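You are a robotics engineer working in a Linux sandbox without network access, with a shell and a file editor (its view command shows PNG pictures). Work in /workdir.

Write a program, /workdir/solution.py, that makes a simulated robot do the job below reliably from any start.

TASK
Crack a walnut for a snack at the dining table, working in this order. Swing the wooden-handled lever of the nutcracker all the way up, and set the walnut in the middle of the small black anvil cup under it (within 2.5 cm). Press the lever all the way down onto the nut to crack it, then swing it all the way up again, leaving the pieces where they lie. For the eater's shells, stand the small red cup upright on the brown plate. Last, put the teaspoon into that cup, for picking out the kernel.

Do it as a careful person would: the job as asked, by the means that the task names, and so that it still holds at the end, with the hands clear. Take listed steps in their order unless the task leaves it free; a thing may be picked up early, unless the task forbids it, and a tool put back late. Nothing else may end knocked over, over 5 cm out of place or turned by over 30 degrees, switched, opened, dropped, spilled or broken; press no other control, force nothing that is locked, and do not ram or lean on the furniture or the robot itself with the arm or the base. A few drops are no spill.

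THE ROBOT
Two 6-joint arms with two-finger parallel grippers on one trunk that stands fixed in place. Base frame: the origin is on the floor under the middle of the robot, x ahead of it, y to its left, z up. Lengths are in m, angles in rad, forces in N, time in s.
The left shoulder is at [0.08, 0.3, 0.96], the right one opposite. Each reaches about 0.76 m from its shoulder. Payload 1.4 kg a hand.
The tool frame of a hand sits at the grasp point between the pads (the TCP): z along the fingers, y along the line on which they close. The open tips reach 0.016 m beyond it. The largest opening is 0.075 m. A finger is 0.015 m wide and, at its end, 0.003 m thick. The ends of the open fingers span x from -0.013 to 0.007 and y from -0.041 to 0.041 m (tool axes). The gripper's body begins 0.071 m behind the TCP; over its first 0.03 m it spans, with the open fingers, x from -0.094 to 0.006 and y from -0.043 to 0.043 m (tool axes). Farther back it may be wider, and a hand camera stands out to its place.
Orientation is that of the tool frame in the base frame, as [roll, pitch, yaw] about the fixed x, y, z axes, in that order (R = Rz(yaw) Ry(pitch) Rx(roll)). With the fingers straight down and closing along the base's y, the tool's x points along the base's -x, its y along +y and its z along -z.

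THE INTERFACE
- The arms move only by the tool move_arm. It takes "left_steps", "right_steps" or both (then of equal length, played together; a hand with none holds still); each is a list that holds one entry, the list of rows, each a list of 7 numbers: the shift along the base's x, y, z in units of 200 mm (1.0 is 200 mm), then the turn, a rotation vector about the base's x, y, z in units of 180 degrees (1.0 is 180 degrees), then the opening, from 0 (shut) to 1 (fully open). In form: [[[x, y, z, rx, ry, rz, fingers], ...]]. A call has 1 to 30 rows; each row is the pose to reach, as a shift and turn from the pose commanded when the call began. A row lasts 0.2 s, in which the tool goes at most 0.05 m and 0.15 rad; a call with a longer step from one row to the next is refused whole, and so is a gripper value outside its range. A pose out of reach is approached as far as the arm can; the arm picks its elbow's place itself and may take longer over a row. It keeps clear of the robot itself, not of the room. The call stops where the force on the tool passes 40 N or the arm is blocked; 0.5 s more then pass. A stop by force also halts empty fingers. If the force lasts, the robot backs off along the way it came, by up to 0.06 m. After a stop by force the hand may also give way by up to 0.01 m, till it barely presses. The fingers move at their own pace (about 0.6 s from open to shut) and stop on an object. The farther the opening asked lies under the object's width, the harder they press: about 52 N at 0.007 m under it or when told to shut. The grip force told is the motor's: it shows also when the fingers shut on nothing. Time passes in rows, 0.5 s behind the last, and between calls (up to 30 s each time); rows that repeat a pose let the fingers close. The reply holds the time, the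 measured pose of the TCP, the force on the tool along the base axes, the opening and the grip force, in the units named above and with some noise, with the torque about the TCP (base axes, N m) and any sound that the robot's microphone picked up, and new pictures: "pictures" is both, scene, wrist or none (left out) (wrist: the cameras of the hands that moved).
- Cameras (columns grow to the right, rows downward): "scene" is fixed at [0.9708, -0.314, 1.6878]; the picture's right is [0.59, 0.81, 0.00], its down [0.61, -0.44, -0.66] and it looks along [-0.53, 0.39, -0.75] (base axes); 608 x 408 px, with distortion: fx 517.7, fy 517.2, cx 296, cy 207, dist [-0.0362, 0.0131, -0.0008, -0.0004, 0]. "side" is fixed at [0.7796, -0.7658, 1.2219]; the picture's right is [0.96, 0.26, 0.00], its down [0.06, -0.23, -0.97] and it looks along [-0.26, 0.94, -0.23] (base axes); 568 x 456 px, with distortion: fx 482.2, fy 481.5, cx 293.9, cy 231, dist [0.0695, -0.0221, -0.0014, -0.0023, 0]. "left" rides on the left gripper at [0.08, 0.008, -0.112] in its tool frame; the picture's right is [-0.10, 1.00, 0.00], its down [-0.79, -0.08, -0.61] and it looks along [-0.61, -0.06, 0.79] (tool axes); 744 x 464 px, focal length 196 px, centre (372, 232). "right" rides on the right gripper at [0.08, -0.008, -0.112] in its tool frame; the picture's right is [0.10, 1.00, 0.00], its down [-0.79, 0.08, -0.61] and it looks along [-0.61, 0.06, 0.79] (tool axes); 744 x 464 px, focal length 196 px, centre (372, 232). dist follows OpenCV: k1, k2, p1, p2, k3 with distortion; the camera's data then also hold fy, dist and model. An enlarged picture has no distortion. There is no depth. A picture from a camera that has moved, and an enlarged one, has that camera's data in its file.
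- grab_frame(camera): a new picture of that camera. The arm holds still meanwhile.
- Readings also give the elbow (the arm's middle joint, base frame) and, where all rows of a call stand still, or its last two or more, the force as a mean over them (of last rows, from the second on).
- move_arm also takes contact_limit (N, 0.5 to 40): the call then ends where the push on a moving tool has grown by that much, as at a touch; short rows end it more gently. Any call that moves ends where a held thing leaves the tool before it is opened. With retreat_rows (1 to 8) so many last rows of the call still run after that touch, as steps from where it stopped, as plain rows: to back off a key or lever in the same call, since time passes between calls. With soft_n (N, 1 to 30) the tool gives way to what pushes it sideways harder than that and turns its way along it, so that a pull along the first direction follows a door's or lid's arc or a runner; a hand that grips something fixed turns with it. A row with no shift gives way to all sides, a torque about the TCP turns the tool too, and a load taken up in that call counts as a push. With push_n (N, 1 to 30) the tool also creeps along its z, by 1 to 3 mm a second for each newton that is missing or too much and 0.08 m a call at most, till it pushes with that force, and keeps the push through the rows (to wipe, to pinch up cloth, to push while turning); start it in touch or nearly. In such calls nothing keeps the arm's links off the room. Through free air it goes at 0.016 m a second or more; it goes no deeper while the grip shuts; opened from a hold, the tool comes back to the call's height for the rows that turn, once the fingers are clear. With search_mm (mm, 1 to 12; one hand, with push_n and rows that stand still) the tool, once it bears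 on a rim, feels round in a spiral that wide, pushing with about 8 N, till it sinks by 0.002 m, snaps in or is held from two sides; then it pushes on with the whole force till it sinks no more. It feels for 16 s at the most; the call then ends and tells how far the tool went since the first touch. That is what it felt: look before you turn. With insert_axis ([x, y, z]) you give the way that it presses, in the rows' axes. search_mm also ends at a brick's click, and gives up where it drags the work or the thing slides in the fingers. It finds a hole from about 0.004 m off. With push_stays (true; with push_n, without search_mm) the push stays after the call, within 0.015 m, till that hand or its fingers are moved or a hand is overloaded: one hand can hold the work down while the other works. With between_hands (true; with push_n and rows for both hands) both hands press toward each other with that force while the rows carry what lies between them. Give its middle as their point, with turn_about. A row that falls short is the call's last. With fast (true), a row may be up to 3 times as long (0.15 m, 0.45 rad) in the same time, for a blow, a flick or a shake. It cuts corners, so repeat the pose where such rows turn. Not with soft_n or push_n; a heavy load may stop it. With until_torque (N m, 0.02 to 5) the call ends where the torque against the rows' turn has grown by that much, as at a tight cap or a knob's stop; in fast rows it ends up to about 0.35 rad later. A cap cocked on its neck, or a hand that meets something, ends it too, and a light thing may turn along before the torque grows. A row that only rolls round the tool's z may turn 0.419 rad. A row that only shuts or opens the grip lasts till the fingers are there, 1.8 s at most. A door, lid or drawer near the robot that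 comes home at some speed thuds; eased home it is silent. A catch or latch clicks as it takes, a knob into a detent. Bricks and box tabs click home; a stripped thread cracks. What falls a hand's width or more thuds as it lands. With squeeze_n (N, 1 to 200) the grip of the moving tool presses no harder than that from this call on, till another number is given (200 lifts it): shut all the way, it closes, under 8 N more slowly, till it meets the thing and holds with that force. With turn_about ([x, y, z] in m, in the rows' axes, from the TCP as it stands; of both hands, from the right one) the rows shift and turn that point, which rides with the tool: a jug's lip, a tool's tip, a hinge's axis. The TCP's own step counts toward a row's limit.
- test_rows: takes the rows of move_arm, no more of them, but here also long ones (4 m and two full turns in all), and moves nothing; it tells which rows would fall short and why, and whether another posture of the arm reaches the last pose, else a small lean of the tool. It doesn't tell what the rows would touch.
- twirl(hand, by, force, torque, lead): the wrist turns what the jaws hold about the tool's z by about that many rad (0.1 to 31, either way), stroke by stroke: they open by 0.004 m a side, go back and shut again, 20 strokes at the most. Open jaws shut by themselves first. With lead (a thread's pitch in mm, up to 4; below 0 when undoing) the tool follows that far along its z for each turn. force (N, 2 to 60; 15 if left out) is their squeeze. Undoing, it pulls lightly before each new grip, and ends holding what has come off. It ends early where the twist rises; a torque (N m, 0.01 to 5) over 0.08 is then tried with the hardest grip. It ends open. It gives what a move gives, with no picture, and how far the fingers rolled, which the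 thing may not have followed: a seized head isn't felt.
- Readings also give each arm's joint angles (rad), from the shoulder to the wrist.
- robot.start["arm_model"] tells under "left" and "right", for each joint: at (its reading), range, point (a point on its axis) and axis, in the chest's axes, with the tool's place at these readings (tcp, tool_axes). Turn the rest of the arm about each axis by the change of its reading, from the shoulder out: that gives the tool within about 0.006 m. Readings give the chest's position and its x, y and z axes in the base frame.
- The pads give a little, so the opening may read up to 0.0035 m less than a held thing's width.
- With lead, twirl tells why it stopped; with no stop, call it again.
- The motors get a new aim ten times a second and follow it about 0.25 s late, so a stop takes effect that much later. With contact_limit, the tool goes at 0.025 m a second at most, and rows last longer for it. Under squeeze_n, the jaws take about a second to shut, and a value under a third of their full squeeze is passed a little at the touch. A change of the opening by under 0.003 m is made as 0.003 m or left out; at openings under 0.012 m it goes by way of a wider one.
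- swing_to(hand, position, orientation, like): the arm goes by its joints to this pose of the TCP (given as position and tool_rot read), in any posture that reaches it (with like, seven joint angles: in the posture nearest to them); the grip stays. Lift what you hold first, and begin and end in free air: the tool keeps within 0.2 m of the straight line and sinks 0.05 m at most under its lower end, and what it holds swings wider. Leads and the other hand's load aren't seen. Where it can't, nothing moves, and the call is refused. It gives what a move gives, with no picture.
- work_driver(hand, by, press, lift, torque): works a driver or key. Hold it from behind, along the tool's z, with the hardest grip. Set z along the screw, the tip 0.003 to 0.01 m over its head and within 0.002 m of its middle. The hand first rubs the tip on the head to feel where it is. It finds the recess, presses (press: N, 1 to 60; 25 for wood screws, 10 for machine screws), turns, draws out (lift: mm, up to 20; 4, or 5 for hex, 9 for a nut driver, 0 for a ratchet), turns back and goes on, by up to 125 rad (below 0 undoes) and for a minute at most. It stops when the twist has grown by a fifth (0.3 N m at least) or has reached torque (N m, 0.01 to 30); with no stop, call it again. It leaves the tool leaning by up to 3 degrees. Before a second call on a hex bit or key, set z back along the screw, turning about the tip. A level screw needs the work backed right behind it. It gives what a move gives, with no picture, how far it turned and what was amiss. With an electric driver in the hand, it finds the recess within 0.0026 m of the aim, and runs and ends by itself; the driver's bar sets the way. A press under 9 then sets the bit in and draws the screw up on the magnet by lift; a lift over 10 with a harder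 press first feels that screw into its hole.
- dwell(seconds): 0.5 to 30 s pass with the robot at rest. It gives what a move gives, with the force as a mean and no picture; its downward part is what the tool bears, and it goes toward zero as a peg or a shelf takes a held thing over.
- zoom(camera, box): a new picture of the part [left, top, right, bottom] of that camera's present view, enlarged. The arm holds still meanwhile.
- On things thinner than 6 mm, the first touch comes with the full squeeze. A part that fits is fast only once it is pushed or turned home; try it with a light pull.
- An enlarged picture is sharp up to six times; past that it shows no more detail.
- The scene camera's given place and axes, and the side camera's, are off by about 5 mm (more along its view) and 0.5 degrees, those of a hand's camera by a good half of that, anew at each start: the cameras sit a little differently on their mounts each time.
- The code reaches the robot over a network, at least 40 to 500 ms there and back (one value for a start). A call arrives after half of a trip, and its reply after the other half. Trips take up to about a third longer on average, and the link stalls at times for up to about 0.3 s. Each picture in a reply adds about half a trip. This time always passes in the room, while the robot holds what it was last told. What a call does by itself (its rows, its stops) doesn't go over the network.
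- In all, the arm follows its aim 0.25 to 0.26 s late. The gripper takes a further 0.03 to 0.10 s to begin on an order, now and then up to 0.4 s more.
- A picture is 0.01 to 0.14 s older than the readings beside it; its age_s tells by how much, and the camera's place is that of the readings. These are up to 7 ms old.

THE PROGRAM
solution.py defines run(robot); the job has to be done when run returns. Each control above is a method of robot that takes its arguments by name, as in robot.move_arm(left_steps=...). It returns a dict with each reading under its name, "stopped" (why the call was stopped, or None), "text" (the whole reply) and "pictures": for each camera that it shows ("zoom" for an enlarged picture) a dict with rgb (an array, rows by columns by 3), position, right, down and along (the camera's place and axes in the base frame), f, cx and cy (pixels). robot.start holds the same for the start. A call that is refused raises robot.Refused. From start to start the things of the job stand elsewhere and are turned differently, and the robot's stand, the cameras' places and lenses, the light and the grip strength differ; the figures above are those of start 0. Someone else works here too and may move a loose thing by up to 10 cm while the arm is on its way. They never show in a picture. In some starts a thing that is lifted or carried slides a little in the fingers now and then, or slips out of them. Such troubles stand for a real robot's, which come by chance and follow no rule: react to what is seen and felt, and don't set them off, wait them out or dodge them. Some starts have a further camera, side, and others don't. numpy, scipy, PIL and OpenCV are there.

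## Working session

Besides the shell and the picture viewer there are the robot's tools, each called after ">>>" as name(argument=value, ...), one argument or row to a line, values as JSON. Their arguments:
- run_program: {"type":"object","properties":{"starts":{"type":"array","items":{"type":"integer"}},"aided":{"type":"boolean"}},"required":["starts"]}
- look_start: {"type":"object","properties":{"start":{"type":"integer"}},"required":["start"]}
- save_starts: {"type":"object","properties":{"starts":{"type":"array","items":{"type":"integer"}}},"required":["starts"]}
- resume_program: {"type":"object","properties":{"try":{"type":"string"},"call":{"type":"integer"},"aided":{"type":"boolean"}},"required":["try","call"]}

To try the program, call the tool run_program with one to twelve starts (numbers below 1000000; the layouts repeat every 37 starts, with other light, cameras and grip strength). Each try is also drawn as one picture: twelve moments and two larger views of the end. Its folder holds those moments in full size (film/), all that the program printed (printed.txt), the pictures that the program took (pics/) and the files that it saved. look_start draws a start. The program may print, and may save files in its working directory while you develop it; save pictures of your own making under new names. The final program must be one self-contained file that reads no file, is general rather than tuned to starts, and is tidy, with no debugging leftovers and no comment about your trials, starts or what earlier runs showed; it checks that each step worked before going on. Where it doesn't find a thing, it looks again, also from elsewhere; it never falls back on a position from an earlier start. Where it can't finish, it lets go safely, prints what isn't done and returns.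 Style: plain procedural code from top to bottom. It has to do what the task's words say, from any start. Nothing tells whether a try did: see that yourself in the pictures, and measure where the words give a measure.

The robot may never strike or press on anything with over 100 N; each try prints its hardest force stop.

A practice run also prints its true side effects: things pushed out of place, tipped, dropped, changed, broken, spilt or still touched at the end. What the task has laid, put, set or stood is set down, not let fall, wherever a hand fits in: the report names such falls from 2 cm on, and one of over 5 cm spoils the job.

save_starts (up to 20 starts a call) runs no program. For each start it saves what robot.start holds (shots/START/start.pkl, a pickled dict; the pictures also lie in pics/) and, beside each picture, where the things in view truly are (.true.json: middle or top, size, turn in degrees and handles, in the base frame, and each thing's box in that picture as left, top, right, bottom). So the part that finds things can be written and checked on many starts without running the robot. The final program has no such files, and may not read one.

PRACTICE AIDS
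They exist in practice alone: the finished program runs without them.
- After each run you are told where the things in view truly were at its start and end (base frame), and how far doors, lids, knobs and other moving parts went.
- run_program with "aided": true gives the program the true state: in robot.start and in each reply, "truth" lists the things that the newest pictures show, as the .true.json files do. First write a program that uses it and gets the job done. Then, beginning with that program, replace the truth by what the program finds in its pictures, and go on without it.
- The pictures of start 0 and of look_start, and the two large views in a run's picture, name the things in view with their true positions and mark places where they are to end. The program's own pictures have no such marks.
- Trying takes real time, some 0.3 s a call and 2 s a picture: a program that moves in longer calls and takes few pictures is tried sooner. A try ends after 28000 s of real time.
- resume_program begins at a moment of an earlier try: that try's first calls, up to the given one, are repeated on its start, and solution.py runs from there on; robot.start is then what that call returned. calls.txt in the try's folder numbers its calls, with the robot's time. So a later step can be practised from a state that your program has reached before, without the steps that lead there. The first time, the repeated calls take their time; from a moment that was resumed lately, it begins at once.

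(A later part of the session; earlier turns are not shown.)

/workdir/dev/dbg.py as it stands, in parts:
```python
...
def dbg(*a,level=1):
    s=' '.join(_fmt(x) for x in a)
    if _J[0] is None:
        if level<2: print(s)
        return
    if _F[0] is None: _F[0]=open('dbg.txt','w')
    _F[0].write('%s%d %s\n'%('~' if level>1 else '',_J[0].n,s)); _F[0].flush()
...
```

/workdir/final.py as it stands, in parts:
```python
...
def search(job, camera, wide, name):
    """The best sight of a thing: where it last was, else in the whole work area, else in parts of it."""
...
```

>>> run_program(
  starts=[62,63,64,65,66,67,68,69,70,71,72,73],
  aided=true,
)

```text
start 62: the program ran to its end; ended at 370 s after 196 calls; force stops 1, the hardest at 42 N; side effects: none; picture: runs/029_start62/film.png
truly, at the start (base frame, m): nutcracker lever middle [0.55, -0.09, 0.803], turned to 10.0 degrees (shut -75.0, open 10.0); walnut middle [0.455, -0.081, 0.775], turned 125.0 degrees; nutcracker anvil top [0.55, 0.032, 0.79], turned 90.0 degrees; custard cup middle [0.399, 0.327, 0.783], turned -121.0 degrees; nut dish middle [0.634, 0.252, 0.772], turned 111.0 degrees; teaspoon middle [0.394, 0.129, 0.762], turned 48.0 degrees; beeswax candle middle [0.65, 0.42, 0.797], turned 90.0 degrees; lever nutcracker middle [0.55, -0.015, 0.799], turned 0.0 degrees; beeswax candle middle [0.72, 0.48, 0.797], turned 90.0 degrees
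truly, at the end (base frame, m): nutcracker lever middle [0.553, 0.034, 1.001], turned to -75.0 degrees (shut -75.0, open 10.0); walnut middle [-20.303, 42.196, -99.985], turned -113.0 degrees; nutcracker anvil top [0.553, 0.031, 0.79], turned 92.0 degrees; custard cup middle [0.635, 0.253, 0.788], turned -133.0 degrees; nut dish middle [0.634, 0.252, 0.772], turned 111.0 degrees; teaspoon middle [0.663, 0.255, 0.803], turned -179.0 degrees
truly, parts that move: nutcracker lever turns from -75 (shut) to 10 (open) degrees: 10 at the start, -75 to 10 on the way, -75 at the end
The job is done.

start 63: the program ran to its end; ended at 381 s after 197 calls; force stops 1, the hardest at 45 N; side effects: none; picture: runs/029_start63/film.png
truly, at the start (base frame, m): nutcracker lever middle [0.6, -0.09, 0.803], turned to 10.0 degrees (shut -75.0, open 10.0); walnut middle [0.478, -0.039, 0.775], turned -107.0 degrees; nutcracker anvil top [0.6, 0.032, 0.79], turned 90.0 degrees; custard cup middle [0.488, 0.374, 0.783], turned 135.0 degrees; nut dish middle [0.69, 0.25, 0.772], turned 3.0 degrees; teaspoon middle [0.483, 0.076, 0.762], turned -74.0 degrees; beeswax candle middle [0.7, 0.42, 0.797], turned 90.0 degrees; lever nutcracker middle [0.6, -0.015, 0.799], turned 0.0 degrees; beeswax candle middle [0.77, 0.48, 0.797], turned 90.0 degrees
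truly, at the end (base frame, m): nutcracker lever middle [0.602, 0.034, 1.001], turned to -75.0 degrees (shut -75.0, open 10.0); walnut middle [-20.254, 42.197, -99.985], turned -117.0 degrees; nutcracker anvil top [0.602, 0.032, 0.79], turned 91.0 degrees; custard cup middle [0.694, 0.252, 0.788], turned 118.0 degrees; nut dish middle [0.69, 0.25, 0.772], turned 3.0 degrees; teaspoon middle [0.705, 0.285, 0.807], turned -87.0 degrees
truly, parts that move: nutcracker lever turns from -75 (shut) to 10 (open) degrees: 10 at the start, -75 to 10 on the way, -75 at the end
The job is done.

start 64: the program ran to its end; ended at 409 s after 192 calls; force stops 1, the hardest at 41 N; side effects: none; picture: runs/029_start64/film.png
truly, at the start (base frame, m): nutcracker lever middle [0.6, -0.14, 0.803], turned to 10.0 degrees (shut -75.0, open 10.0); walnut middle [0.443, -0.132, 0.775], turned 11.0 degrees; nutcracker anvil top [0.6, -0.018, 0.79], turned 90.0 degrees; custard cup middle [0.444, 0.306, 0.783], turned -20.0 degrees; nut dish middle [0.635, 0.192, 0.772], turned -87.0 degrees; teaspoon middle [0.454, -0.044, 0.762], turned 156.0 degrees; beeswax candle middle [0.7, 0.37, 0.797], turned 90.0 degrees; lever nutcracker middle [0.6, -0.065, 0.799], turned 0.0 degrees; beeswax candle middle [0.77, 0.43, 0.797], turned 90.0 degrees
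truly, at the end (base frame, m): nutcracker lever middle [0.603, -0.017, 1.001], turned to -75.0 degrees (shut -75.0, open 10.0); walnut middle [-20.248, 42.146, -99.985], turned 87.0 degrees; nutcracker anvil top [0.604, -0.02, 0.79], turned 93.0 degrees; custard cup middle [0.634, 0.193, 0.788], turned -24.0 degrees; nut dish middle [0.635, 0.192, 0.772], turned -87.0 degrees; teaspoon middle [0.661, 0.189, 0.803], turned 165.0 degrees
truly, parts that move: nutcracker lever turns from -75 (shut) to 10 (open) degrees: 10 at the start, -75 to 10 on the way, -75 at the end
The job is done.

start 65: the program ran to its end; ended at 360 s after 193 calls; force stops 1, the hardest at 42 N; side effects: none; picture: runs/029_start65/film.png
truly, at the start (base frame, m): nutcracker lever middle [0.6, -0.09, 0.803], turned to 10.0 degrees (shut -75.0, open 10.0); walnut middle [0.492, -0.035, 0.775], turned -79.0 degrees; nutcracker anvil top [0.6, 0.032, 0.79], turned 90.0 degrees; custard cup middle [0.51, 0.308, 0.783], turned -125.0 degrees; nut dish middle [0.698, 0.272, 0.772], turned 5.0 degrees; teaspoon middle [0.445, 0.081, 0.762], turned -113.0 degrees; beeswax candle middle [0.7, 0.42, 0.797], turned 90.0 degrees; lever nutcracker middle [0.6, -0.015, 0.799], turned 0.0 degrees; beeswax candle middle [0.77, 0.48, 0.797], turned 90.0 degrees
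truly, at the end (base frame, m): nutcracker lever middle [0.609, 0.032, 1.001], turned to -75.0 degrees (shut -75.0, open 10.0); walnut middle [-20.252, 42.195, -99.985], turned -95.0 degrees; nutcracker anvil top [0.61, 0.029, 0.79], turned 97.0 degrees; custard cup middle [0.704, 0.269, 0.788], turned -129.0 degrees; nut dish middle [0.698, 0.272, 0.772], turned 6.0 degrees; teaspoon middle [0.727, 0.253, 0.803], turned 150.0 degrees
truly, parts that move: nutcracker lever turns from -75 (shut) to 10 (open) degrees: 10 at the start, -75 to 10 on the way, -75 at the end
The job is done.

start 66: the program ran to its end; ended at 399 s after 204 calls; force stops 1, the hardest at 41 N; side effects: none; picture: runs/029_start66/film.png
truly, at the start (base frame, m): nutcracker lever middle [0.6, -0.14, 0.803], turned to 10.0 degrees (shut -75.0, open 10.0); walnut middle [0.463, -0.179, 0.775], turned -30.0 degrees; nutcracker anvil top [0.6, -0.018, 0.79], turned 90.0 degrees; custard cup middle [0.509, 0.277, 0.783], turned 153.0 degrees; nut dish middle [0.698, 0.184, 0.772], turned 0.0 degrees; teaspoon middle [0.473, 0.04, 0.762], turned -94.0 degrees; beeswax candle middle [0.7, 0.37, 0.797], turned 90.0 degrees; lever nutcracker middle [0.6, -0.065, 0.799], turned 0.0 degrees; beeswax candle middle [0.77, 0.43, 0.797], turned 90.0 degrees
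truly, at the end (base frame, m): nutcracker lever middle [0.609, -0.02, 1.001], turned to -75.0 degrees (shut -75.0, open 10.0); walnut middle [-20.249, 42.145, -99.985], turned 75.0 degrees; nutcracker anvil top [0.61, -0.023, 0.79], turned 97.0 degrees; custard cup middle [0.69, 0.19, 0.788], turned 140.0 degrees; nut dish middle [0.698, 0.184, 0.772], turned 0.0 degrees; teaspoon middle [0.685, 0.218, 0.803], turned -76.0 degrees
truly, parts that move: nutcracker lever turns from -75 (shut) to 10 (open) degrees: 10 at the start, -75 to 10 on the way, -75 at the end
Setback: the cup is not where it was seen before
The job is done.

start 67: the program ran to its end; ended at 379 s after 190 calls; force stops 1, the hardest at 44 N; side effects: none; picture: runs/029_start67/film.png
truly, at the start (base frame, m): nutcracker lever middle [0.6, -0.14, 0.803], turned to 10.0 degrees (shut -75.0, open 10.0); walnut middle [0.436, -0.121, 0.775], turned 5.0 degrees; nutcracker anvil top [0.6, -0.018, 0.79], turned 90.0 degrees; custard cup middle [0.457, 0.323, 0.783], turned -16.0 degrees; nut dish middle [0.65, 0.19, 0.772], turned 90.0 degrees; teaspoon middle [0.474, 0.151, 0.762], turned 82.0 degrees; beeswax candle middle [0.7, 0.37, 0.797], turned 90.0 degrees; lever nutcracker middle [0.6, -0.065, 0.799], turned 0.0 degrees; beeswax candle middle [0.77, 0.43, 0.797], turned 90.0 degrees
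truly, at the end (base frame, m): nutcracker lever middle [0.601, -0.015, 1.001], turned to -75.0 degrees (shut -75.0, open 10.0); walnut middle [-20.25, 42.146, -99.985], turned 65.0 degrees; nutcracker anvil top [0.601, -0.018, 0.79], turned 91.0 degrees; custard cup middle [0.651, 0.19, 0.788], turned -44.0 degrees; nut dish middle [0.65, 0.19, 0.772], turned 90.0 degrees; teaspoon middle [0.679, 0.183, 0.804], turned 167.0 degrees
truly, parts that move: nutcracker lever turns from -75 (shut) to 10 (open) degrees: 10 at the start, -75 to 10 on the way, -75 at the end
The job is done.

start 68: the program ran to its end; ended at 344 s after 188 calls; force stops 1, the hardest at 42 N; side effects: none; picture: runs/029_start68/film.png
truly, at the start (base frame, m): nutcracker lever middle [0.6, -0.14, 0.803], turned to 10.0 degrees (shut -75.0, open 10.0); walnut middle [0.486, -0.201, 0.775], turned 77.0 degrees; nutcracker anvil top [0.6, -0.018, 0.79], turned 90.0 degrees; custard cup middle [0.452, 0.306, 0.783], turned 79.0 degrees; nut dish middle [0.639, 0.206, 0.772], turned -88.0 degrees; teaspoon middle [0.493, 0.033, 0.762], turned -87.0 degrees; beeswax candle middle [0.7, 0.37, 0.797], turned 90.0 degrees; lever nutcracker middle [0.6, -0.065, 0.799], turned 0.0 degrees; beeswax candle middle [0.77, 0.43, 0.797], turned 90.0 degrees
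truly, at the end (base frame, m): nutcracker lever middle [0.603, -0.016, 1.001], turned to -75.0 degrees (shut -75.0, open 10.0); walnut middle [-20.248, 42.147, -99.985], turned 68.0 degrees; nutcracker anvil top [0.603, -0.019, 0.79], turned 92.0 degrees; custard cup middle [0.639, 0.209, 0.788], turned 63.0 degrees; nut dish middle [0.639, 0.206, 0.772], turned -88.0 degrees; teaspoon middle [0.645, 0.237, 0.804], turned -95.0 degrees
truly, parts that move: nutcracker lever turns from -75 (shut) to 10 (open) degrees: 10 at the start, -75 to 10 on the way, -75 at the end
The job is done.

start 69: the program ran to its end; ended at 386 s after 200 calls; force stops 1, the hardest at 40 N; side effects: none; picture: runs/029_start69/film.png
truly, at the start (base frame, m): nutcracker lever middle [0.6, -0.14, 0.803], turned to 10.0 degrees (shut -75.0, open 10.0); walnut middle [0.502, 0.026, 0.775], turned -68.0 degrees; nutcracker anvil top [0.6, -0.018, 0.79], turned 90.0 degrees; custard cup middle [0.474, 0.257, 0.783], turned 40.0 degrees; nut dish middle [0.693, 0.196, 0.772], turned 171.0 degrees; teaspoon middle [0.423, 0.055, 0.762], turned -80.0 degrees; beeswax candle middle [0.7, 0.37, 0.797], turned 90.0 degrees; lever nutcracker middle [0.6, -0.065, 0.799], turned 0.0 degrees; beeswax candle middle [0.77, 0.43, 0.797], turned 90.0 degrees
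truly, at the end (base frame, m): nutcracker lever middle [0.605, -0.017, 1.001], turned to -75.0 degrees (shut -75.0, open 10.0); walnut middle [-20.253, 42.146, -99.985], turned -100.0 degrees; nutcracker anvil top [0.605, -0.02, 0.79], turned 94.0 degrees; custard cup middle [0.685, 0.2, 0.788], turned 29.0 degrees; nut dish middle [0.693, 0.196, 0.772], turned 171.0 degrees; teaspoon middle [0.678, 0.227, 0.804], turned -79.0 degrees; wooden spoon middle [-0.135, 0.7, 0.918], turned 90.0 degrees
truly, parts that move: nutcracker lever turns from -75 (shut) to 10 (open) degrees: 10 at the start, -75 to 10 on the way, -75 at the end
The job is done.

start 70: the program ran to its end; ended at 419 s after 197 calls; force stops 1, the hardest at 42 N; side effects: none; picture: runs/029_start70/film.png
truly, at the start (base frame, m): nutcracker lever middle [0.6, -0.14, 0.803], turned to 10.0 degrees (shut -75.0, open 10.0); walnut middle [0.509, -0.094, 0.775], turned -176.0 degrees; nutcracker anvil top [0.6, -0.018, 0.79], turned 90.0 degrees; custard cup middle [0.455, 0.331, 0.783], turned 114.0 degrees; nut dish middle [0.712, 0.195, 0.772], turned -89.0 degrees; teaspoon middle [0.442, 0.043, 0.762], turned -128.0 degrees; beeswax candle middle [0.7, 0.37, 0.797], turned 90.0 degrees; lever nutcracker middle [0.6, -0.065, 0.799], turned 0.0 degrees; beeswax candle middle [0.77, 0.43, 0.797], turned 90.0 degrees
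truly, at the end (base frame, m): nutcracker lever middle [0.607, -0.018, 1.001], turned to -75.0 degrees (shut -75.0, open 10.0); walnut middle [-20.254, 42.148, -99.985], turned -136.0 degrees; nutcracker anvil top [0.607, -0.021, 0.79], turned 95.0 degrees; custard cup middle [0.697, 0.197, 0.788], turned 131.0 degrees; nut dish middle [0.712, 0.195, 0.772], turned -89.0 degrees; teaspoon middle [0.721, 0.184, 0.804], turned 165.0 degrees; wooden spoon middle [-0.135, 0.7, 0.918], turned 90.0 degrees
truly, parts that move: nutcracker lever turns from -75 (shut) to 10 (open) degrees: 10 at the start, -75 to 10 on the way, -75 at the end
The job is done.

start 71: the program ran to its end; ended at 400 s after 191 calls; force stops 1, the hardest at 41 N; side effects: none; picture: runs/029_start71/film.png
truly, at the start (base frame, m): nutcracker lever middle [0.6, -0.14, 0.803], turned to 10.0 degrees (shut -75.0, open 10.0); walnut middle [0.457, -0.165, 0.775], turned -51.0 degrees; nutcracker anvil top [0.6, -0.018, 0.79], turned 90.0 degrees; custard cup middle [0.464, 0.232, 0.783], turned -148.0 degrees; nut dish middle [0.646, 0.23, 0.772], turned -2.0 degrees; teaspoon middle [0.453, 0.015, 0.762], turned 17.0 degrees; beeswax candle middle [0.7, 0.37, 0.797], turned 90.0 degrees; lever nutcracker middle [0.6, -0.065, 0.799], turned 0.0 degrees; beeswax candle middle [0.77, 0.43, 0.797], turned 90.0 degrees
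truly, at the end (base frame, m): nutcracker lever middle [0.603, -0.016, 1.001], turned to -75.0 degrees (shut -75.0, open 10.0); walnut middle [-20.251, 42.146, -99.985], turned 51.0 degrees; nutcracker anvil top [0.603, -0.019, 0.79], turned 92.0 degrees; custard cup middle [0.647, 0.231, 0.788], turned -147.0 degrees; nut dish middle [0.646, 0.23, 0.772], turned -2.0 degrees; teaspoon middle [0.641, 0.257, 0.804], turned -78.0 degrees
truly, parts that move: nutcracker lever turns from -75 (shut) to 10 (open) degrees: 10 at the start, -75 to 10 on the way, -75 at the end
The job is done.

start 72: the program ran to its end; ended at 905 s after 476 calls; force stops 0; side effects: none; picture: runs/029_start72/film.png
truly, at the start (base frame, m): nutcracker lever middle [0.6, -0.09, 0.803], turned to 10.0 degrees (shut -75.0, open 10.0); walnut middle [0.457, -0.064, 0.775], turned -10.0 degrees; nutcracker anvil top [0.6, 0.032, 0.79], turned 90.0 degrees; custard cup middle [0.49, 0.254, 0.783], turned 129.0 degrees; nut dish middle [0.704, 0.256, 0.772], turned -6.0 degrees; teaspoon middle [0.446, 0.054, 0.762], turned 96.0 degrees; beeswax candle middle [0.7, 0.42, 0.797], turned 90.0 degrees; lever nutcracker middle [0.6, -0.015, 0.799], turned 0.0 degrees; beeswax candle middle [0.77, 0.48, 0.797], turned 90.0 degrees
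truly, at the end (base frame, m): nutcracker lever middle [0.603, 0.033, 1.001], turned to -75.0 degrees (shut -75.0, open 10.0); walnut middle [0.457, -0.064, 0.775], turned -10.0 degrees; nutcracker anvil top [0.604, 0.031, 0.79], turned 93.0 degrees; custard cup middle [0.49, 0.254, 0.783], turned 129.0 degrees; nut dish middle [0.704, 0.256, 0.772], turned -6.0 degrees; teaspoon middle [0.446, 0.054, 0.762], turned 96.0 degrees
truly, parts that move: nutcracker lever turns from -75 (shut) to 10 (open) degrees: 10 at the start, -75 to 10 on the way, -75 at the end
Setback: the nutcracker is nowhere to be seen
Setback: the nutcracker is nowhere to be seen
Setback: the nutcracker is nowhere to be seen
Setback: the nutcracker is nowhere to be seen
Setback: the nutcracker is nowhere to be seen
Setback: the nutcracker is nowhere to be seen
Not done: place the walnut, crack the walnut, raise the lever, place the cup, place the spoon

start 73: the program ran to its end; ended at 406 s after 217 calls; force stops 1, the hardest at 45 N; side effects: none; picture: runs/029_start73/film.png
truly, at the start (base frame, m): nutcracker lever middle [0.6, -0.14, 0.803], turned to 10.0 degrees (shut -75.0, open 10.0); walnut middle [0.486, -0.091, 0.775], turned 115.0 degrees; nutcracker anvil top [0.6, -0.018, 0.79], turned 90.0 degrees; custard cup middle [0.458, 0.261, 0.783], turned -85.0 degrees; nut dish middle [0.683, 0.195, 0.772], turned 13.0 degrees; teaspoon middle [0.462, 0.138, 0.762], turned -177.0 degrees; beeswax candle middle [0.7, 0.37, 0.797], turned 90.0 degrees; lever nutcracker middle [0.6, -0.065, 0.799], turned 0.0 degrees; beeswax candle middle [0.77, 0.43, 0.797], turned 90.0 degrees
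truly, at the end (base frame, m): nutcracker lever middle [0.601, -0.016, 1.001], turned to -74.9 degrees (shut -75.0, open 10.0); walnut middle [-20.248, 42.146, -99.985], turned 83.0 degrees; nutcracker anvil top [0.601, -0.018, 0.79], turned 91.0 degrees; custard cup middle [0.683, 0.196, 0.788], turned -112.0 degrees; nut dish middle [0.683, 0.195, 0.772], turned 13.0 degrees; teaspoon middle [0.709, 0.189, 0.803], turned 163.0 degrees
truly, parts that move: nutcracker lever turns from -75 (shut) to 10 (open) degrees: 10 at the start, -75 to 10 on the way, -74.9 at the end
Setback: the spoon is not where it was seen before
The job is done.
```

```bash
cd /workdir; grep -v '^~' runs/029_start72/dbg.txt | head -90 | cut -c1-200
```

```text
0 travel left [200.0 400.0 970.0] way () 25
1 travel right [200.0 -400.0 970.0] way () 25
4 sight scene (nutcracker,0.869,910,942,39.8,49.3,21.8) [586.8 -10.5 760.0] -0.083 
5 sight scene (lever,0.845,190,303,30,38.4,5.26) [587.0 84.5 834.0] 11.5 
7 sight scene (plate,0.844,314,314,47.4,46.3,20.1) [690.3 257.8 760.0] 1.06e-12 
9 sight scene (cup,0.81,179,179,21.7,37.8,41.8) [475.9 258.1 760.0] -2.28e-12 
11 sight scene (spoon,0.953,158,162,53.9,65.2,13.9) [431.8 60.5 760.0] 96.2 
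13 sight scene (walnut,0.96,63,63,53.4,62.1,38.4) [442.6 -60.0 774.5] 167 
13    TRUE lever 10
13    TRUE nutcracker [600.0 -15.0 799.0] 0 0
13    TRUE plate [704.0 256.0 772.0] -6 0
13    TRUE cup [490.0 254.0 783.0] 129 0
13    TRUE walnut [457.0 -64.0 775.0] -10 14
13    TRUE spoon [446.0 54.0 762.0] 96 2
13 ===== raise the lever
13 lever hold right ((0,0,0,0),0.188,0.0146)
13 travel right [541.0 -172.1 841.5] way () 12.2
15 mount right [-0.5 -0.8 -4.6] han:(0.806,152)
16 look right [-11.3 5.2 -12.8] [-3.1 5.1 1.3] nut:(0.893,286) lev:(0.9,181) wal:(0.605,27)
16 travel right [562.0 -167.2 822.5] way () 2
18 look right [-9.8 7.3 -15.4] [-2.7 5.1 2.0] nut:(0.878,285) lev:(0.876,174) wal:(0.827,15)
18    EST lever 9.68
18    TRUE lever 10
20   settled [-0.2 -0.8 -1.5] (-4.1,-0.3,1.3)
22   settled [-1.4 -0.6 -1.9] (-2.7,0,1.2)
23 fingers 0 21.8 6
25 swung (2.7,4.3,2.4) 22.1
25    TRUE lever -75
25    TRUE nutcracker [606.0 -16.0 799.0] 3 0
26 fingers 0.044 44.2 0.1
27 travel right [200.0 -400.0 970.0] way () 22.3
30 sight scene (nutcracker,0.936,910,942,40.9,49,23.6) [592.7 -11.9 760.0] 2.56 
31 sight scene (lever,0.503,214,330,22.5,62.6,21.4) [588.4 83.0 834.0] -70.5 NO
33 sight scene (nutcracker,0.931,910,942,40.9,49,23.5) [592.6 -11.9 760.0] 2.56 
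34 sight scene (lever,0.509,214,330,23.1,63.1,20.7) [588.4 83.0 834.0] -70.5 NO
35 sight scene (nutcracker,0.636,902,942,41.9,49.4,25.4) [592.3 -11.9 760.0] -177 
36 sight scene (lever,0.115,281,382,40.3,56,26.1) [596.5 -106.8 834.0] -37.5 NO
37 sight scene (nutcracker,0.935,910,942,40.9,49,23.6) [592.6 -11.8 760.0] 2.56 
38 sight scene (lever,0.501,214,330,22.4,62.5,21.2) [588.4 83.1 834.0] -70.4 NO
47 sight scene (nutcracker,0.931,910,942,41,49,23.5) [592.6 -11.9 760.0] 2.56 
48 sight scene (lever,0.507,214,330,22.6,61.7,21.2) [588.4 83.0 834.0] -70.5 NO
49 sight scene (nutcracker,0.644,902,942,42,49.5,25.3) [592.3 -11.8 760.0] -177 
50 sight scene (lever,0.116,270,373,39.3,57.3,25) [596.5 -106.8 834.0] -25.4 NO
51 sight scene (nutcracker,0.928,910,942,40.8,49.1,23.6) [592.8 -11.9 760.0] 2.57 
52 sight scene (lever,0.532,214,330,22.3,64.1,20.9) [588.5 83.0 834.0] -70.5 NO
52 travel left [330.0 300.0 1000.0] way () 25
54 mount left [-5.8 1.9 3.8] han:(0.854,154)
55 look left [-14.3 14.4 9.4] [1.5 -2.0 -0.0] nut:(0.902,338) lev:(0.841,58) pla:(0.95,107) cup:(0.813,92) spo:(0.94,85) wal:(0.592,39)
56 sight left (nutcracker,0.904,861,948,34.9,49.5,25.4) [588.1 -11.3 760.0] 0.652 
57 sight left (lever,0.479,311,382,24.9,47.4,7.14) [587.0 83.6 834.0] -74.9 NO
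59 sight left (nutcracker,0.9,861,948,35.6,49.6,25.8) [588.1 -11.3 760.0] 0.656 
60 sight left (lever,0.471,311,382,23.6,49.1,6.7) [587.0 83.7 834.0] -74.9 NO
61 sight left (nutcracker,0.611,867,948,33.9,51.1,26.2) [588.6 -11.4 760.0] -179 
62 sight left (lever,0.23,266,349,17.6,47.6,16.5) [589.6 -106.4 834.0] -25.5 NO
63 sight left (nutcracker,0.889,861,948,36.5,49.6,26.5) [588.1 -11.3 760.0] 0.665 
64 sight left (lever,0.477,311,382,25.9,48.7,7.04) [587.0 83.7 834.0] -74.9 NO
73 sight left (nutcracker,0.894,861,948,32.2,49.4,23.9) [588.1 -11.3 760.0] 0.657 
74 sight left (lever,0.473,311,382,26,48.9,7.1) [587.0 83.7 834.0] -74.9 NO
75 sight left (nutcracker,0.607,867,948,36.3,51.2,27.5) [588.6 -11.4 760.0] -179 
76 sight left (lever,0.213,266,349,17.6,47.9,16.6) [589.6 -106.4 834.0] -25.6 NO
77 sight left (nutcracker,0.453,868,948,36.6,51.3,28.4) [588.7 -26.6 760.0] -180 
78 sight left (lever,0.172,305,364,35.5,50.3,19) [589.5 -121.6 834.0] -76.2 NO
78 travel right [330.0 -100.0 1000.0] way () 25
80 look right [-20.9 -3.5 -10.7] [-4.0 2.4 0.5] nut:(0.918,343) lev:(0.808,25) pla:(0.94,105) cup:(0.857,90) spo:(0.863,88) wal:(0.921,39)
81 sight right (nutcracker,0.839,876,946,31.6,52.3,23.5) [588.0 -10.3 760.0] 0.555 
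82 sight right (lever,0.145,304,372,14.8,61.8,6.19) [587.1 84.7 834.0] -73.5 NO
84 sight right (nutcracker,0.848,876,946,29.2,52.3,22.3) [588.0 -10.3 760.0] 0.548 
85 sight right (lever,0.146,304,372,14.7,61.3,6.28) [587.1 84.7 834.0] -73.5 NO
86 sight right (nutcracker,0.644,910,945,34.8,53.3,26) [588.8 -10.8 760.0] -179 
87 sight right (lever,0.165,285,357,53.8,70.9,40.2) [590.1 -105.8 834.0] 8.64 NO
88 sight right (nutcracker,0.52,909,947,35.7,55.7,26.9) [589.4 -64.6 760.0] -180 
89 sight right (lever,0.123,287,361,71.4,76,47.4) [590.2 -159.6 834.0] 4.51 NO
98 sight right (nutcracker,0.835,876,946,32.3,52.3,23.8) [588.0 -10.3 760.0] 0.526 
99 sight right (lever,0.142,304,372,13.2,61.7,5.89) [587.2 84.7 834.0] -73.4 NO
100 sight right (nutcracker,0.511,909,947,36.7,55.6,27.3) [589.4 -64.5 760.0] -180 
101 sight right (lever,0.127,287,361,67.7,76.1,45.5) [590.2 -159.5 834.0] 4.51 NO
102 sight right (nutcracker,0.842,876,946,30.1,52.3,22.6) [588.0 -10.3 760.0] 0.534 
103 sight right (lever,0.144,304,372,14.3,61.7,6.2) [587.1 84.7 834.0] -73.5 NO
103 SETBACK the nutcracker is nowhere to be seen
103 travel left [200.0 400.0 970.0] way () 25
104 travel right [200.0 -400.0 970.0] way () 25
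106 sight scene (nutcracker,0.935,910,942,41,49.1,23.5) [592.6 -11.9 760.0] 2.56 
107 sight scene (lever,0.512,214,330,22.6,62.4,21.7) [588.4 83.0 834.0] -70.5 NO
109 sight scene (nutcracker,0.935,910,942,40.9,49.1,23.7) [592.7 -12.0 760.0] 2.57 
110 sight scene (lever,0.508,214,330,22.5,63.1,20.7) [588.4 82.9 834.0] -70.5 NO
111 sight scene (nutcracker,0.635,902,942,42,49.3,25.3) [592.3 -11.8 760.0] -177 
112 sight scene (lever,0.112,281,382,40.4,56.1,26) [596.5 -106.7 834.0] -38.9 NO
113 sight scene (nutcracker,0.934,910,942,40.8,49.3,23.5) [592.7 -11.9 760.0] 2.59 
114 sight scene (lever,0.51,214,330,22.3,61.2,21.2) [588.4 83.0 834.0] -70.5 NO
123 sight scene (nutcracker,0.932,910,942,40.9,49,23.7) [592.6 -12.0 760.0] 2.57 
```

```bash
cd /workdir; cat dev/mont.py | head -20; python - <<'EOF'
import cv2,numpy as np
ims=[cv2.imread('runs/029_start72/fit/%03d.jpg'%n) for n in (30,31,57,82)]
print([i.shape for i in ims])
H=600
ims=[cv2.resize(i,(int(i.shape[1]*H/i.shape[0]),H)) for i in ims]
cv2.imwrite('dev/m.jpg',np.hstack(ims[1:]))
EOF
```

```text
import sys,cv2,numpy as np
def mont(files,out,cols=3,scale=1.0,label=True):
    ims=[]
    for f in files:
        im=cv2.imread(f) if isinstance(f,str) else f.copy()
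        if im is None: continue
        if scale!=1: im=cv2.resize(im,None,fx=scale,fy=scale,interpolation=cv2.INTER_AREA if scale<1 else cv2.INTER_CUBIC)
        if label and isinstance(f,str): cv2.putText(im,f[-40:],(3,14),0,0.45,(0,255,255),1)
        ims.append(im)
    h=max(i.shape[0] for i in ims);w=max(i.shape[1] for i in ims)
    rows=(len(ims)+cols-1)//cols
    M=np.zeros((rows*h,cols*w,3),np.uint8)
    for k,i in enumerate(ims):
        M[k//cols*h:k//cols*h+i.shape[0],k%cols*w:k%cols*w+i.shape[1]]=i
    cv2.imwrite(out,M)
if __name__=='__main__':
    mont(sys.argv[4:],sys.argv[1],int(sys.argv[2]),float(sys.argv[3]))
[(410, 608, 3), (410, 608, 3), (464, 744, 3), (464, 744, 3)]
```

View /workdir/dev/m.jpg

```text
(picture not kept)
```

```bash
cd /workdir; cat > dev/lv.py <<'EOF'
import glob,re,sys,numpy as np
S={'up':[],'down':[]};H={'up':[],'down':[]};F=[]
for r in sys.argv[1:]:
  for f in sorted(glob.glob('runs/%s_*/dbg.txt'%r)):
    L=[l for l in open(f) if l[0]!='~']
    for i,l in enumerate(L):
        m=re.search(r'sight scene \(lever,([\d.e-]+),(\d+),(\d+).*\] (\S+)',l); e=re.search(r'EST lever (\S+)',l)
        if m or e:
            t=[float(x.split()[-1]) for x in L[i:] if 'TRUE lever' in x]
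            if not t: continue
            k='up' if t[0]<-40 else 'down'
            if m:
                s=float(m[1])*min(1,int(m[2])/.75/int(m[3])); err=float(m[4])-t[0]
                if abs(err)<10: S[k].append((s,err,f))
                else: F.append(s)
            else: H[k].append((float(e[1])-t[0],f))
for k in S:
    print(k,len(S[k]),'scene share',np.percentile([a[0] for a in S[k]],[0,2,10,50,100]).round(2),'err',np.percentile([a[1] for a in S[k]],[0,2,10,50,90,98,100]).round(1))
    print('   hand err',len(H[k]),np.percentile([a[0] for a in H[k]],[0,10,50,90,100]).round(1))
    print(sorted(S[k])[:3])
print('false',F)
EOF
python dev/lv.py 027 028 029; grep -h "look.*lev" runs/029_start6[2-5]/dbg.txt | cut -c1-170 | head -24
```

```text
up 223 scene share [0.63 0.66 0.75 0.84 0.97] err [-0.8 -0.8 -0.2  0.3  1.4  5.2  6.6]
   hand err 47 [-0.8 -0.2  0.4  4.3  5.8]
[(0.6349869451697128, 6.599999999999994, 'runs/028_start53/dbg.txt'), (0.6515091383812011, 4.299999999999997, 'runs/028_start53/dbg.txt'), (0.6522053959965187, 5.5, 'runs/028_start53/dbg.txt')]
down 108 scene share [0.53 0.67 0.73 0.79 0.93] err [-1.3 -1.1 -0.1  0.5  1.1  2.3  3. ]
   hand err 117 [-1.3 -0.4 -0.2  0.1  1.2]
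[(0.531, 0.3000000000000007, 'runs/028_start60/dbg.txt'), (0.55, 0.3000000000000007, 'runs/028_start60/dbg.txt'), (0.6721248606465997, 0.34999999999999964, 'runs/029_start63/dbg.txt')]
false [0.204, 0.218, 0.216, 0.212]
16 look right [-7.4 -10.3 -1.4] [0.0 1.6 -0.5] nut:(0.869,249) lev:(0.925,158) wal:(0.665,38)
18 look right [-6.9 -11.0 -2.4] [0.5 1.7 0.1] nut:(0.824,262) lev:(0.892,163) wal:(0.793,40)
36 look right [-8.5 -12.6 -3.1] [-0.8 -0.3 -0.2] nut:(0.907,775) lev:(0.876,137) pla:(0.798,25) wal:(0.655,70)
38 look right [-7.9 -12.9 -3.1] [-0.8 -0.3 0.1] nut:(0.895,615) lev:(0.83,119) wal:(0.546,67)
47 look right [-11.3 -10.7 -7.4] [-1.7 1.0 -0.7] nut:(0.753,541) lev:(0.808,67) pla:(0.227,105) cup:(0.718,83) spo:(0.827,136) loa:(0.474,47)
49 look right [-9.6 -13.5 -8.2] [-1.6 0.9 -1.0] nut:(0.725,520) lev:(0.918,49) pla:(0.228,105) cup:(0.669,86) spo:(0.873,144) loa:(0.585,47)
68 look right [-11.1 -7.5 -5.8] [-0.6 0.9 -0.6] lev:(0.859,174)
70 look right [-11.1 -7.4 -7.3] [-0.4 -0.4 1.5] lev:(0.908,163)
87 look right [-8.1 -8.4 -2.1] [-1.0 0.9 -0.7] nut:(0.916,269) lev:(0.87,170)
89 look right [-8.5 -8.7 -2.3] [-0.9 1.0 -0.9] nut:(0.918,262) lev:(0.885,159)
102 look right [-8.8 -6.0 -2.0] [-1.2 1.6 -0.5] nut:(0.935,277) lev:(0.862,173)
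110 look right [-7.2 -10.6 -0.8] [0.1 2.0 -0.2] nut:(0.912,269) lev:(0.9,167)
112 look right [-3.7 -11.7 -5.0] [0.0 1.7 -0.1] nut:(0.859,253) lev:(0.747,160)
130 look left [-12.8 -9.6 1.5] [-0.3 -2.7 2.4] nut:(0.825,537) lev:(0.897,208) pla:(0.883,142) cup:(0.872,180) spo:(0.932,127)
132 look left [-13.1 -10.1 1.7] [-0.5 -2.8 2.0] nut:(0.816,532) lev:(0.868,181) pla:(0.914,160) cup:(0.875,178) spo:(0.949,119)
162 look left [-10.5 -4.2 1.2] [0.6 -2.0 2.2] nut:(0.872,702) lev:(0.968,33) spo:(0.898,146)
16 look right [-7.7 7.8 8.9] [3.6 -0.5 -3.9] nut:(0.953,320) lev:(0.88,184) wal:(0.708,28)
18 look right [-8.3 11.4 8.5] [3.5 -0.4 -3.8] nut:(0.899,293) lev:(0.896,177)
35 look right [-16.3 5.3 0.8] [2.2 1.1 -4.3] nut:(0.759,556) lev:(0.634,53) pla:(0.454,78) cup:(0.795,60) spo:(0.661,116) wal:(0.623,70)
45 look right [-16.5 6.5 -1.3] [1.8 2.1 -3.2] nut:(0.642,577) lev:(0.941,28) pla:(0.206,102) cup:(0.679,80) spo:(0.754,154) loa:(0.465,48)
47 look right [-15.0 3.8 -1.9] [1.8 2.0 -3.4] nut:(0.619,574) lev:(0.893,28) pla:(0.19,86) cup:(0.721,85) spo:(0.765,161) loa:(0.489,49)
66 look right [-14.7 18.2 3.1] [4.8 -0.6 -3.1] lev:(0.878,180)
68 look right [-15.5 17.3 4.1] [4.8 -0.7 -3.2] lev:(0.881,166)
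86 look right [-6.0 8.4 4.7] [2.1 -1.4 -5.0] nut:(0.954,251) lev:(0.906,164)
```

```bash
cd /workdir; for f in runs/02[789]_*/dbg.txt; do echo $f $(grep -c "===== raise" $f) $(grep "sight scene (lever" $f | awk '{print $(NF)}' | tr '\n' ' ' | cut -c1-100); done; grep -h -A1 "swung" runs/029_*/dbg.txt | grep -v '^--' | paste - - | cut -c1-100 | head -40
```

```text
runs/027_start40/dbg.txt 2 10.5 -74.4 -74.4 10.5 -74.4 -74.4 -74.4
runs/027_start41/dbg.txt 2 10.6 -74.6 -74.6 10.6 -74.3 -74.3 -74.3
runs/027_start42/dbg.txt 2 10.7 -73.5 -73.5 10.8 -73.4 -73.5 -73.4 -73.5 -73.5 -73.5 -73.4 -73.5 -73.5 -73.4 -73.4 -73.5 -73.4
runs/027_start43/dbg.txt 2 10.6 -74.7 -74.7 6.04 10.6 -74.7 -74.7 -74.7 -74.7 -74.7 -74.7 -74.7 -74.7 -74.7 -74.7 -74.7 -74.7 -
runs/027_start44/dbg.txt 1 10.7 -74.8 -74.7 NO NO NO NO NO NO NO
runs/027_start45/dbg.txt 2 9.76 -74.3 -74.3 9.89 -74.8 -74.9 -74.9
runs/027_start46/dbg.txt 5 11.1 11.1 11.1 -74.9 -74.9 11.1 11.1 -75 -75 -75
runs/027_start47/dbg.txt 2 10.4 -75.5 -75.5 5.7 10.5 -75.6 -75.6 -75.6
runs/027_start48/dbg.txt 2 10.3 -75.2 -75.2 10.4 -75.2 -75.2 -75.2
runs/027_start49/dbg.txt 2 10.4 -75.3 -75.3 10.3 10.4 -75.2 -75.3 -75.3 -75.3
runs/027_start50/dbg.txt 2 10.2 -74.8 -74.8 10.2 -74.8 -74.8 -75 -74.8 -74.8 -74.8 -74.8 -74.9 -74.9 -74.8 -74.8 -74.8 -74.9 -7
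runs/027_start51/dbg.txt 2 10.1 -74.6 -74.5 10.1 -74.6 -74.5 -74.6
runs/028_start42/dbg.txt 2 10.8 -73.6 -73.6 5.94 10.8 10.8 -73.5 -73.6 -73.6 -73.6
runs/028_start44/dbg.txt 2 10.7 -74.7 -74.7 2.48 10.7 10.7 -74.8 -74.8 -74.8
runs/028_start52/dbg.txt 2 10.8 -74.3 -74.3 5.83 10.8 -74.3 -74.3 -74.3
runs/028_start53/dbg.txt 14 10.8 -68 -69.5 -69.8 -69.6 -69.8 -69.7 -70.4 -70.7 -70.7 -70.6 -70.7 -70.8 -70.8 -71.1 7.72 12.4 12.
runs/028_start54/dbg.txt 2 10.2 -74.6 -74.5 5.47 10.4 -74.6 -74.6 -74.6
runs/028_start55/dbg.txt 3 9.32 9.23 -74.5 -74.5 3.48 9.31 9.18 -74.6 -74.6 -74.6
runs/028_start56/dbg.txt 2 10.7 -74.4 -74.4 5.69 10.7 -74.7 -74.7 -74.7
runs/028_start57/dbg.txt 2 10.7 -74.9 -74.9 5.11 10.7 -74.9 -74.9 -74.9
runs/028_start58/dbg.txt 2 10.1 -74.1 -74.1 4.66 4.81 10.1 -74.1 -74.1 -74.1
runs/028_start59/dbg.txt 2 10.9 -75.8 -75.8 5.07 10.4 -75.8 -75.8 -75.8 -75.8 -75.8
runs/028_start60/dbg.txt 2 10.3 NO 10.3 -74.8 -74.7 4.87 10.1 10.1 -75 -75 -75.4
runs/028_start61/dbg.txt 2 10.1 -74.7 -74.7 4.92 9.97 -74.7 -74.7 -74.7
runs/029_start62/dbg.txt 2 10.1 -75 -75 5.21 10 -75.1 -75 -75
runs/029_start63/dbg.txt 2 10.5 -74.8 -74.8 5.05 10.5 -75 -75 -75
runs/029_start64/dbg.txt 2 10.9 -73.8 -73.8 5.86 10.8 -73.8 -73.8 -73.8
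runs/029_start65/dbg.txt 2 10.4 -74.1 -74 5.26 10.5 -74.1 -74.2 -74.2
runs/029_start66/dbg.txt 2 10.8 -75 -75 5.45 10.7 -75.2 -75.2 -75.2 -75.2
runs/029_start67/dbg.txt 2 11.1 -74.8 -74.8 6.18 11.1 -74.8 -74.8 -74.8
runs/029_start68/dbg.txt 2 10.3 -74.9 -74.9 5.48 10.4 -74.9 -74.8 -74.8
runs/029_start69/dbg.txt 2 8.89 NO NO 8.97 NO -74.5 -74.5 3.8 8.86 -74.4 -75 -74.4
runs/029_start70/dbg.txt 2 10.5 -75 -75 5.38 10.4 -75 -75 -75
runs/029_start71/dbg.txt 2 10.1 -74.4 -74.4 4.89 10.1 -74.5 -74.5 -74.5
runs/029_start72/dbg.txt 1 11.5 NO NO NO NO NO NO NO NO NO NO NO NO NO NO NO NO NO NO NO NO NO NO NO NO NO NO NO NO NO NO NO NO
runs/029_start73/dbg.txt 2 10.5 -74.5 -74.5 5.58 10.5 -74.6 -74.6 -74.6 -74.6
25 swung (2.7,3.9,1) 22.2	25    TRUE lever -75
77 swung (4.9,0.8,-0.4) 22	77    TRUE lever 3.8
119 swung (4.1,6.1,0.7) 22.2	119    TRUE lever -75
24 swung (6.9,6.4,1.1) 22.1	24    TRUE lever -74.8
76 swung (-0.2,0.5,0.2) 20.8	76    TRUE lever 2.5
118 swung (2.7,3.8,1.6) 22.1	118    TRUE lever -75
27 swung (2.3,2.6,0.4) 22.3	27    TRUE lever -75
77 swung (0,-0.8,-0.4) 22.1	77    TRUE lever 5
120 swung (2.2,3.1,1.3) 22.5	120    TRUE lever -75
25 swung (2.9,4.4,0.7) 23.2	25    TRUE lever -75
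79 swung (-1,-0.3,-0.7) 21.9	79    TRUE lever 4.7
122 swung (2.6,3.1,1.3) 23.2	122    TRUE lever -75
26 swung (3.3,4.2,-0.1) 22.9	26    TRUE lever -75
73 swung (2.4,-1.1,-0.5) 21.8	73    TRUE lever 4.7
116 swung (1.1,1.4,-1.1) 22.1	116    TRUE lever -75
25 swung (3.4,4.1,-0.2) 21.8	25    TRUE lever -75
73 swung (-1.6,-2.2,1.2) 20.4	73    TRUE lever 3.5
116 swung (3.2,3,0.2) 21.8	116    TRUE lever -75
25 swung (2.8,3.6,1.4) 22.1	25    TRUE lever -75
73 swung (0.1,-0.4,-0.4) 21.3	73    TRUE lever 2.2
116 swung (2.3,2.3,1.8) 22.1	116    TRUE lever -75
42 swung (0.6,1.9,-0.7) 22.3	42    TRUE lever -75
95 swung (2.5,-1.1,0) 21.2	95    TRUE lever 3.2
137 swung (0.8,1.9,0.2) 21.8	137    TRUE lever -75
27 swung (2,4.1,0.6) 22.1	27    TRUE lever -75
76 swung (2.4,-0.1,0.1) 21.9	76    TRUE lever 5
120 swung (4.4,5,2.2) 22.4	120    TRUE lever -75
25 swung (5.4,5.1,2.3) 22.1	25    TRUE lever -75
76 swung (3.4,-0.8,-1) 21.1	76    TRUE lever 3.6
119 swung (-3.1,-0.4,0.6) 22.1	119    TRUE lever -75
25 swung (2.7,4.3,2.4) 22.1	25    TRUE lever -75
47 swung (3.8,3.8,0.9) 22.1	47    TRUE lever -75
95 swung (1.9,-1.5,0.9) 21.3	95    TRUE lever 4
137 swung (6.3,4.6,1.5) 22	137    TRUE lever -75
```

```bash
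cd /workdir; grep -v '^~' runs/029_start69/dbg.txt | head -24 | cut -c1-150; echo; grep -v '^~' runs/028_start55/dbg.txt | sed -n 12,34p | cut -c1-150;  echo; grep -v '^~' runs/027_start46/dbg.txt | grep -E "SETBACK|=====|look|TOUCH" | head -20| cut -c1-150; grep -m3 "sight scene (lever" runs/028_start53/dbg.txt;  grep -m5 "sight scene (" runs/028_start60/dbg.txt
```

```text
0 travel left [200.0 400.0 970.0] way () 25
1 travel right [200.0 -400.0 970.0] way () 25
4 sight scene (nutcracker,0.546,902,945,29.9,48.8,15.9) [612.4 -75.7 760.0] 0.814 
5 sight scene (lever,0.855,224,333,23.4,-17.8,1.96) [611.0 19.3 834.0] 8.89 
6 sight scene (nutcracker,0.545,904,944,30.2,49.4,16.3) [613.0 -73.0 760.0] -180 
7 sight scene (lever,0.218,288,374,30.3,54.3,16.2) [613.3 -168.0 834.0] -8.44 NO
8 sight scene (nutcracker,0.336,899,945,69.9,76.1,44.1) [487.0 -141.0 760.0] 0.0997 NO
17 sight scene (nutcracker,0.595,904,944,30.3,49.8,16.6) [612.9 -75.5 760.0] -180 
18 sight scene (lever,0.216,290,375,30.4,54,16.4) [613.3 -170.5 834.0] -8.15 NO
19 sight scene (nutcracker,0.561,902,945,29.9,48.7,15.9) [612.4 -75.7 760.0] 0.768 
20 sight scene (lever,0.843,225,333,23.2,-18.7,2) [611.1 19.3 834.0] 8.97 
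21 sight scene (nutcracker,0.545,904,944,30.2,49.9,16.3) [613.0 -73.0 760.0] -180 
22 sight scene (lever,0.212,288,374,30,53.8,16.3) [613.3 -168.0 834.0] -8.42 NO
24 sight scene (plate,0.555,314,314,41.5,28.4,11) [702.6 185.5 760.0] -1.2e-11 
26 sight scene (cup,0.891,179,179,16.7,35.6,33.9) [487.5 239.8 760.0] -9.73e-13 
28 sight scene (spoon,0.902,156,162,39.9,68,7.6) [436.5 43.5 760.0] -80.2 
30 sight scene (walnut,0.902,71,71,47.6,64.7,24.8) [515.7 14.2 774.5] 110 
30    TRUE lever 10
30    TRUE nutcracker [600.0 -65.0 799.0] 0 0
30    TRUE plate [693.0 196.0 772.0] 171 0
30    TRUE cup [474.0 257.0 783.0] 40 0
30    TRUE walnut [502.0 26.0 775.0] -68 14
30    TRUE spoon [423.0 55.0 762.0] -80 2
30 ===== raise the lever

13    TRUE cup [473.0 296.0 783.0] -174 0
13    TRUE walnut [496.0 46.0 775.0] -179 14
13    TRUE spoon [431.0 91.0 762.0] 89 2
13 ===== raise the lever
13 lever hold right ((-15,0,0,0),0.199,0.0109)
13 travel right [564.0 -157.7 846.0] way () 22.9
15 mount right [-2.6 0.9 -1.1] han:(0.844,153)
16 look right [-1.1 -19.9 16.4] [-1.1 5.3 2.8] nut:(0.891,161) lev:(0.603,175)
16 travel right [584.2 -144.7 821.5] way () 2
18 look right [-7.8 -9.5 12.0] [-2.4 4.8 1.7] nut:(0.935,165) lev:(0.445,190)
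18    EST lever 9.51
18    TRUE lever 10
20   settled [0.7 0.8 1.3] (-4.1,-0.3,1.9)
21   TOUCH [-0.9 6.8 -14.8] (-11.9,-5,7.1)
22   settled [-0.8 7.6 -16.3] (0.8,1.3,-0.3)
23 fingers 0.044 44 0
24 SETBACK the right hand met something on its way
24 travel right [200.0 -400.0 970.0] way () 18.2
26 sight scene (nutcracker,0.62,558,582,31.1,51.1,16.1) [608.7 22.4 760.0] 0.66 
27 sight scene (lever,0.797,229,331,26,-40,2.4) [607.6 117.4 834.0] 9.23 
28 sight scene (plate,0.529,314,314,45.2,41.1,16.5) [679.2 306.5 760.0] -4.23e-12 
29 sight scene (cup,0.853,179,179,19.4,37,36.9) [482.4 278.6 760.0] -4.49e-12 
30 sight scene (spoon,0.955,156,162,48.6,73.4,4.68) [439.7 77.9 760.0] 89.3 

13 ===== raise the lever
16 look right [2.1 5.8 2.1] [0.8 2.6 0.3] nut:(0.927,155) lev:(0.791,182) wal:(0.159,59)
18 look right [3.2 6.3 0.5] [0.6 2.7 0.3] nut:(0.91,141) lev:(0.767,166) wal:(0.272,52)
30 SETBACK stopped in row 1 (right hand): the force on the tool passed its limit at 40 N (the readings are from after the stop); the commanded pose is
37 ===== raise the lever
39 look right [1.1 4.8 1.9] [0.9 2.1 0.3] nut:(0.865,149) lev:(0.757,178) wal:(0.181,54)
41 look right [3.4 6.1 0.1] [0.5 2.5 0.3] nut:(0.914,144) lev:(0.786,168) wal:(0.268,52)
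53 SETBACK stopped in row 1 (right hand): the force on the tool passed its limit at 40 N (the readings are from after the stop); the commanded pose is
60 ===== raise the lever
62 look right [0.6 5.3 1.4] [0.9 1.9 0.3] nut:(0.838,147) lev:(0.722,176) wal:(0.171,54)
64 look right [3.8 6.0 -0.6] [0.7 2.4 0.3] nut:(0.903,142) lev:(0.792,166) wal:(0.204,50)
84 ===== place the walnut
86 look right [5.4 2.0 -2.9] [0.2 1.2 -0.4] nut:(0.646,312) pla:(0.0444,78) cup:(0.627,55) spo:(0.693,85) wal:(0.643,74)
88 look right [4.4 4.4 -2.8] [0.4 1.1 -0.2] nut:(0.56,276) pla:(0.000261,60) cup:(0.604,55) spo:(0.403,84) wal:(0.789,68)
96 look right [7.3 -2.8 -7.0] [-0.1 1.8 0.4] nut:(0.686,335) lev:(0.52,50) pla:(0.0503,97) cup:(0.759,72) spo:(0.837,144) loa:(0.588,58)
98 look right [7.2 -2.7 -7.3] [-0.2 1.7 0.7] nut:(0.59,312) lev:(0.725,51) pla:(0.0175,106) cup:(0.675,77) spo:(0.816,150) loa:(0.601,58)
115 ===== crack the walnut
117 look right [15.1 1.9 -7.9] [-1.9 1.9 1.9] lev:(0.877,179)
119 look right [16.3 4.4 -4.8] [-1.9 2.3 2.1] lev:(0.853,166)
130 look right [9.9 10.3 9.3] [0.6 3.1 1.1] nut:(0.958,163) lev:(0.854,189)
5 sight scene (lever,0.827,260,351,23,20.9,2.54) [593.5 29.8 834.0] 10.8 
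49 sight scene (lever,0.64,285,383,25.6,-20.4,3.02) [593.9 29.6 834.0] -68 
86 sight scene (lever,0.662,283,383,25.6,-18.9,3) [594.6 29.2 834.0] -69.5 
4 sight scene (nutcracker,0.56,565,581,25.7,-28.2,3.03) [610.0 -62.5 760.0] 1.02 
5 sight scene (lever,0.55,297,383,24.7,-39.2,2.7) [608.3 32.4 834.0] 10.3 
6 sight scene (nutcracker,0.477,547,582,29,49.7,12.7) [611.2 -62.8 760.0] 180 
7 sight scene (lever,0.204,287,368,31.4,53.8,15.6) [611.2 -157.8 834.0] -3.65 NO
8 sight scene (nutcracker,0.409,522,582,31.7,65.2,19.3) [289.0 161.4 760.0] -87.1 NO
```

```bash
cd /workdir; cat dev/logrobot.py; cat dev/lib.py | head -40; python - <<'EOF'
import cv2,numpy as np,glob
ims=[cv2.imread(f) for f in ('runs/028_start53/fit/049.jpg','runs/029_start69/fit/004.jpg','runs/028_start55/fit/018.jpg')]
H=600
ims=[cv2.resize(i,(int(i.shape[1]*H/i.shape[0]),H)) for i in ims]
cv2.imwrite('dev/m.jpg',np.hstack(ims))
EOF
```

```text
import pickle, cv2, numpy as np, copy
def pack(r):
    r=dict(r)
    if r.get('pictures'):
        r['pictures']={k:{**v,'rgb':cv2.imencode('.png',v['rgb'])[1]} for k,v in r['pictures'].items()}
    return r
def unpack(r):
    if isinstance(r,dict) and r.get('pictures'):
        r['pictures']={k:{**v,'rgb':cv2.imdecode(v['rgb'],1)} for k,v in r['pictures'].items()}
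    return r
class Logged:
    def __init__(s,robot):
        s.r=robot; s.Refused=robot.Refused; s.start=robot.start; s.f=open('log.pkl','wb'); s.n=0
        s.truth={}; s.note(s.start)
        pickle.dump(('start',{},pack(s.start)),s.f)
    def note(s,r):
        for t in r.get('truth',[]) or []: s.truth[t['name']]=t
    def __getattr__(s,name):
        fn=getattr(s.r,name)
        def call(**kw):
            s.n+=1
            try: r=fn(**kw)
            except s.Refused as e:
                pickle.dump((name,kw,str(e)),s.f); raise
            s.note(r)
            pickle.dump((name,kw,pack(r)),s.f); s.f.flush()
            return r
        return call
def load(path):
    out=[]
    with open(path if path.endswith('.pkl') else path+'/log.pkl','rb') as f:
        while True:
            try: n,k,r=pickle.load(f)
            except EOFError: return out
            out.append((n,k,unpack(r)))
import sys,pickle,time,glob; sys.path.insert(0,'/workdir/dev')
exec(''.join(open(f'/workdir/dev/{f}.py').read() for f in['p1','p3','p4','p2','p5','dbg']))
from logrobot import load
np.set_printoptions(suppress=True,linewidth=200,precision=3)
def looks(d):
    out=[]
    with open(d+'/looks.pkl','rb') as f:
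        while True:
            try: out.append(pickle.load(f))
            except EOFError: return out
def replay(L,S,mod=None):
    import copy as _c
    hand=SimpleNamespace(**_c.deepcopy(S['hand'])); hand.mount_known=True
    job=SimpleNamespace(reading=S['reading'],things=dict(S['things']),hands=[hand],robot=SimpleNamespace(grab_frame=lambda camera:L[S['n']][2]))
    if mod: mod(job,hand)
    try: job.view=look(job,hand,S['target']); job.ok=True
    except Setback: job.ok=False
    return job,hand
```

View /workdir/dev/m.jpg

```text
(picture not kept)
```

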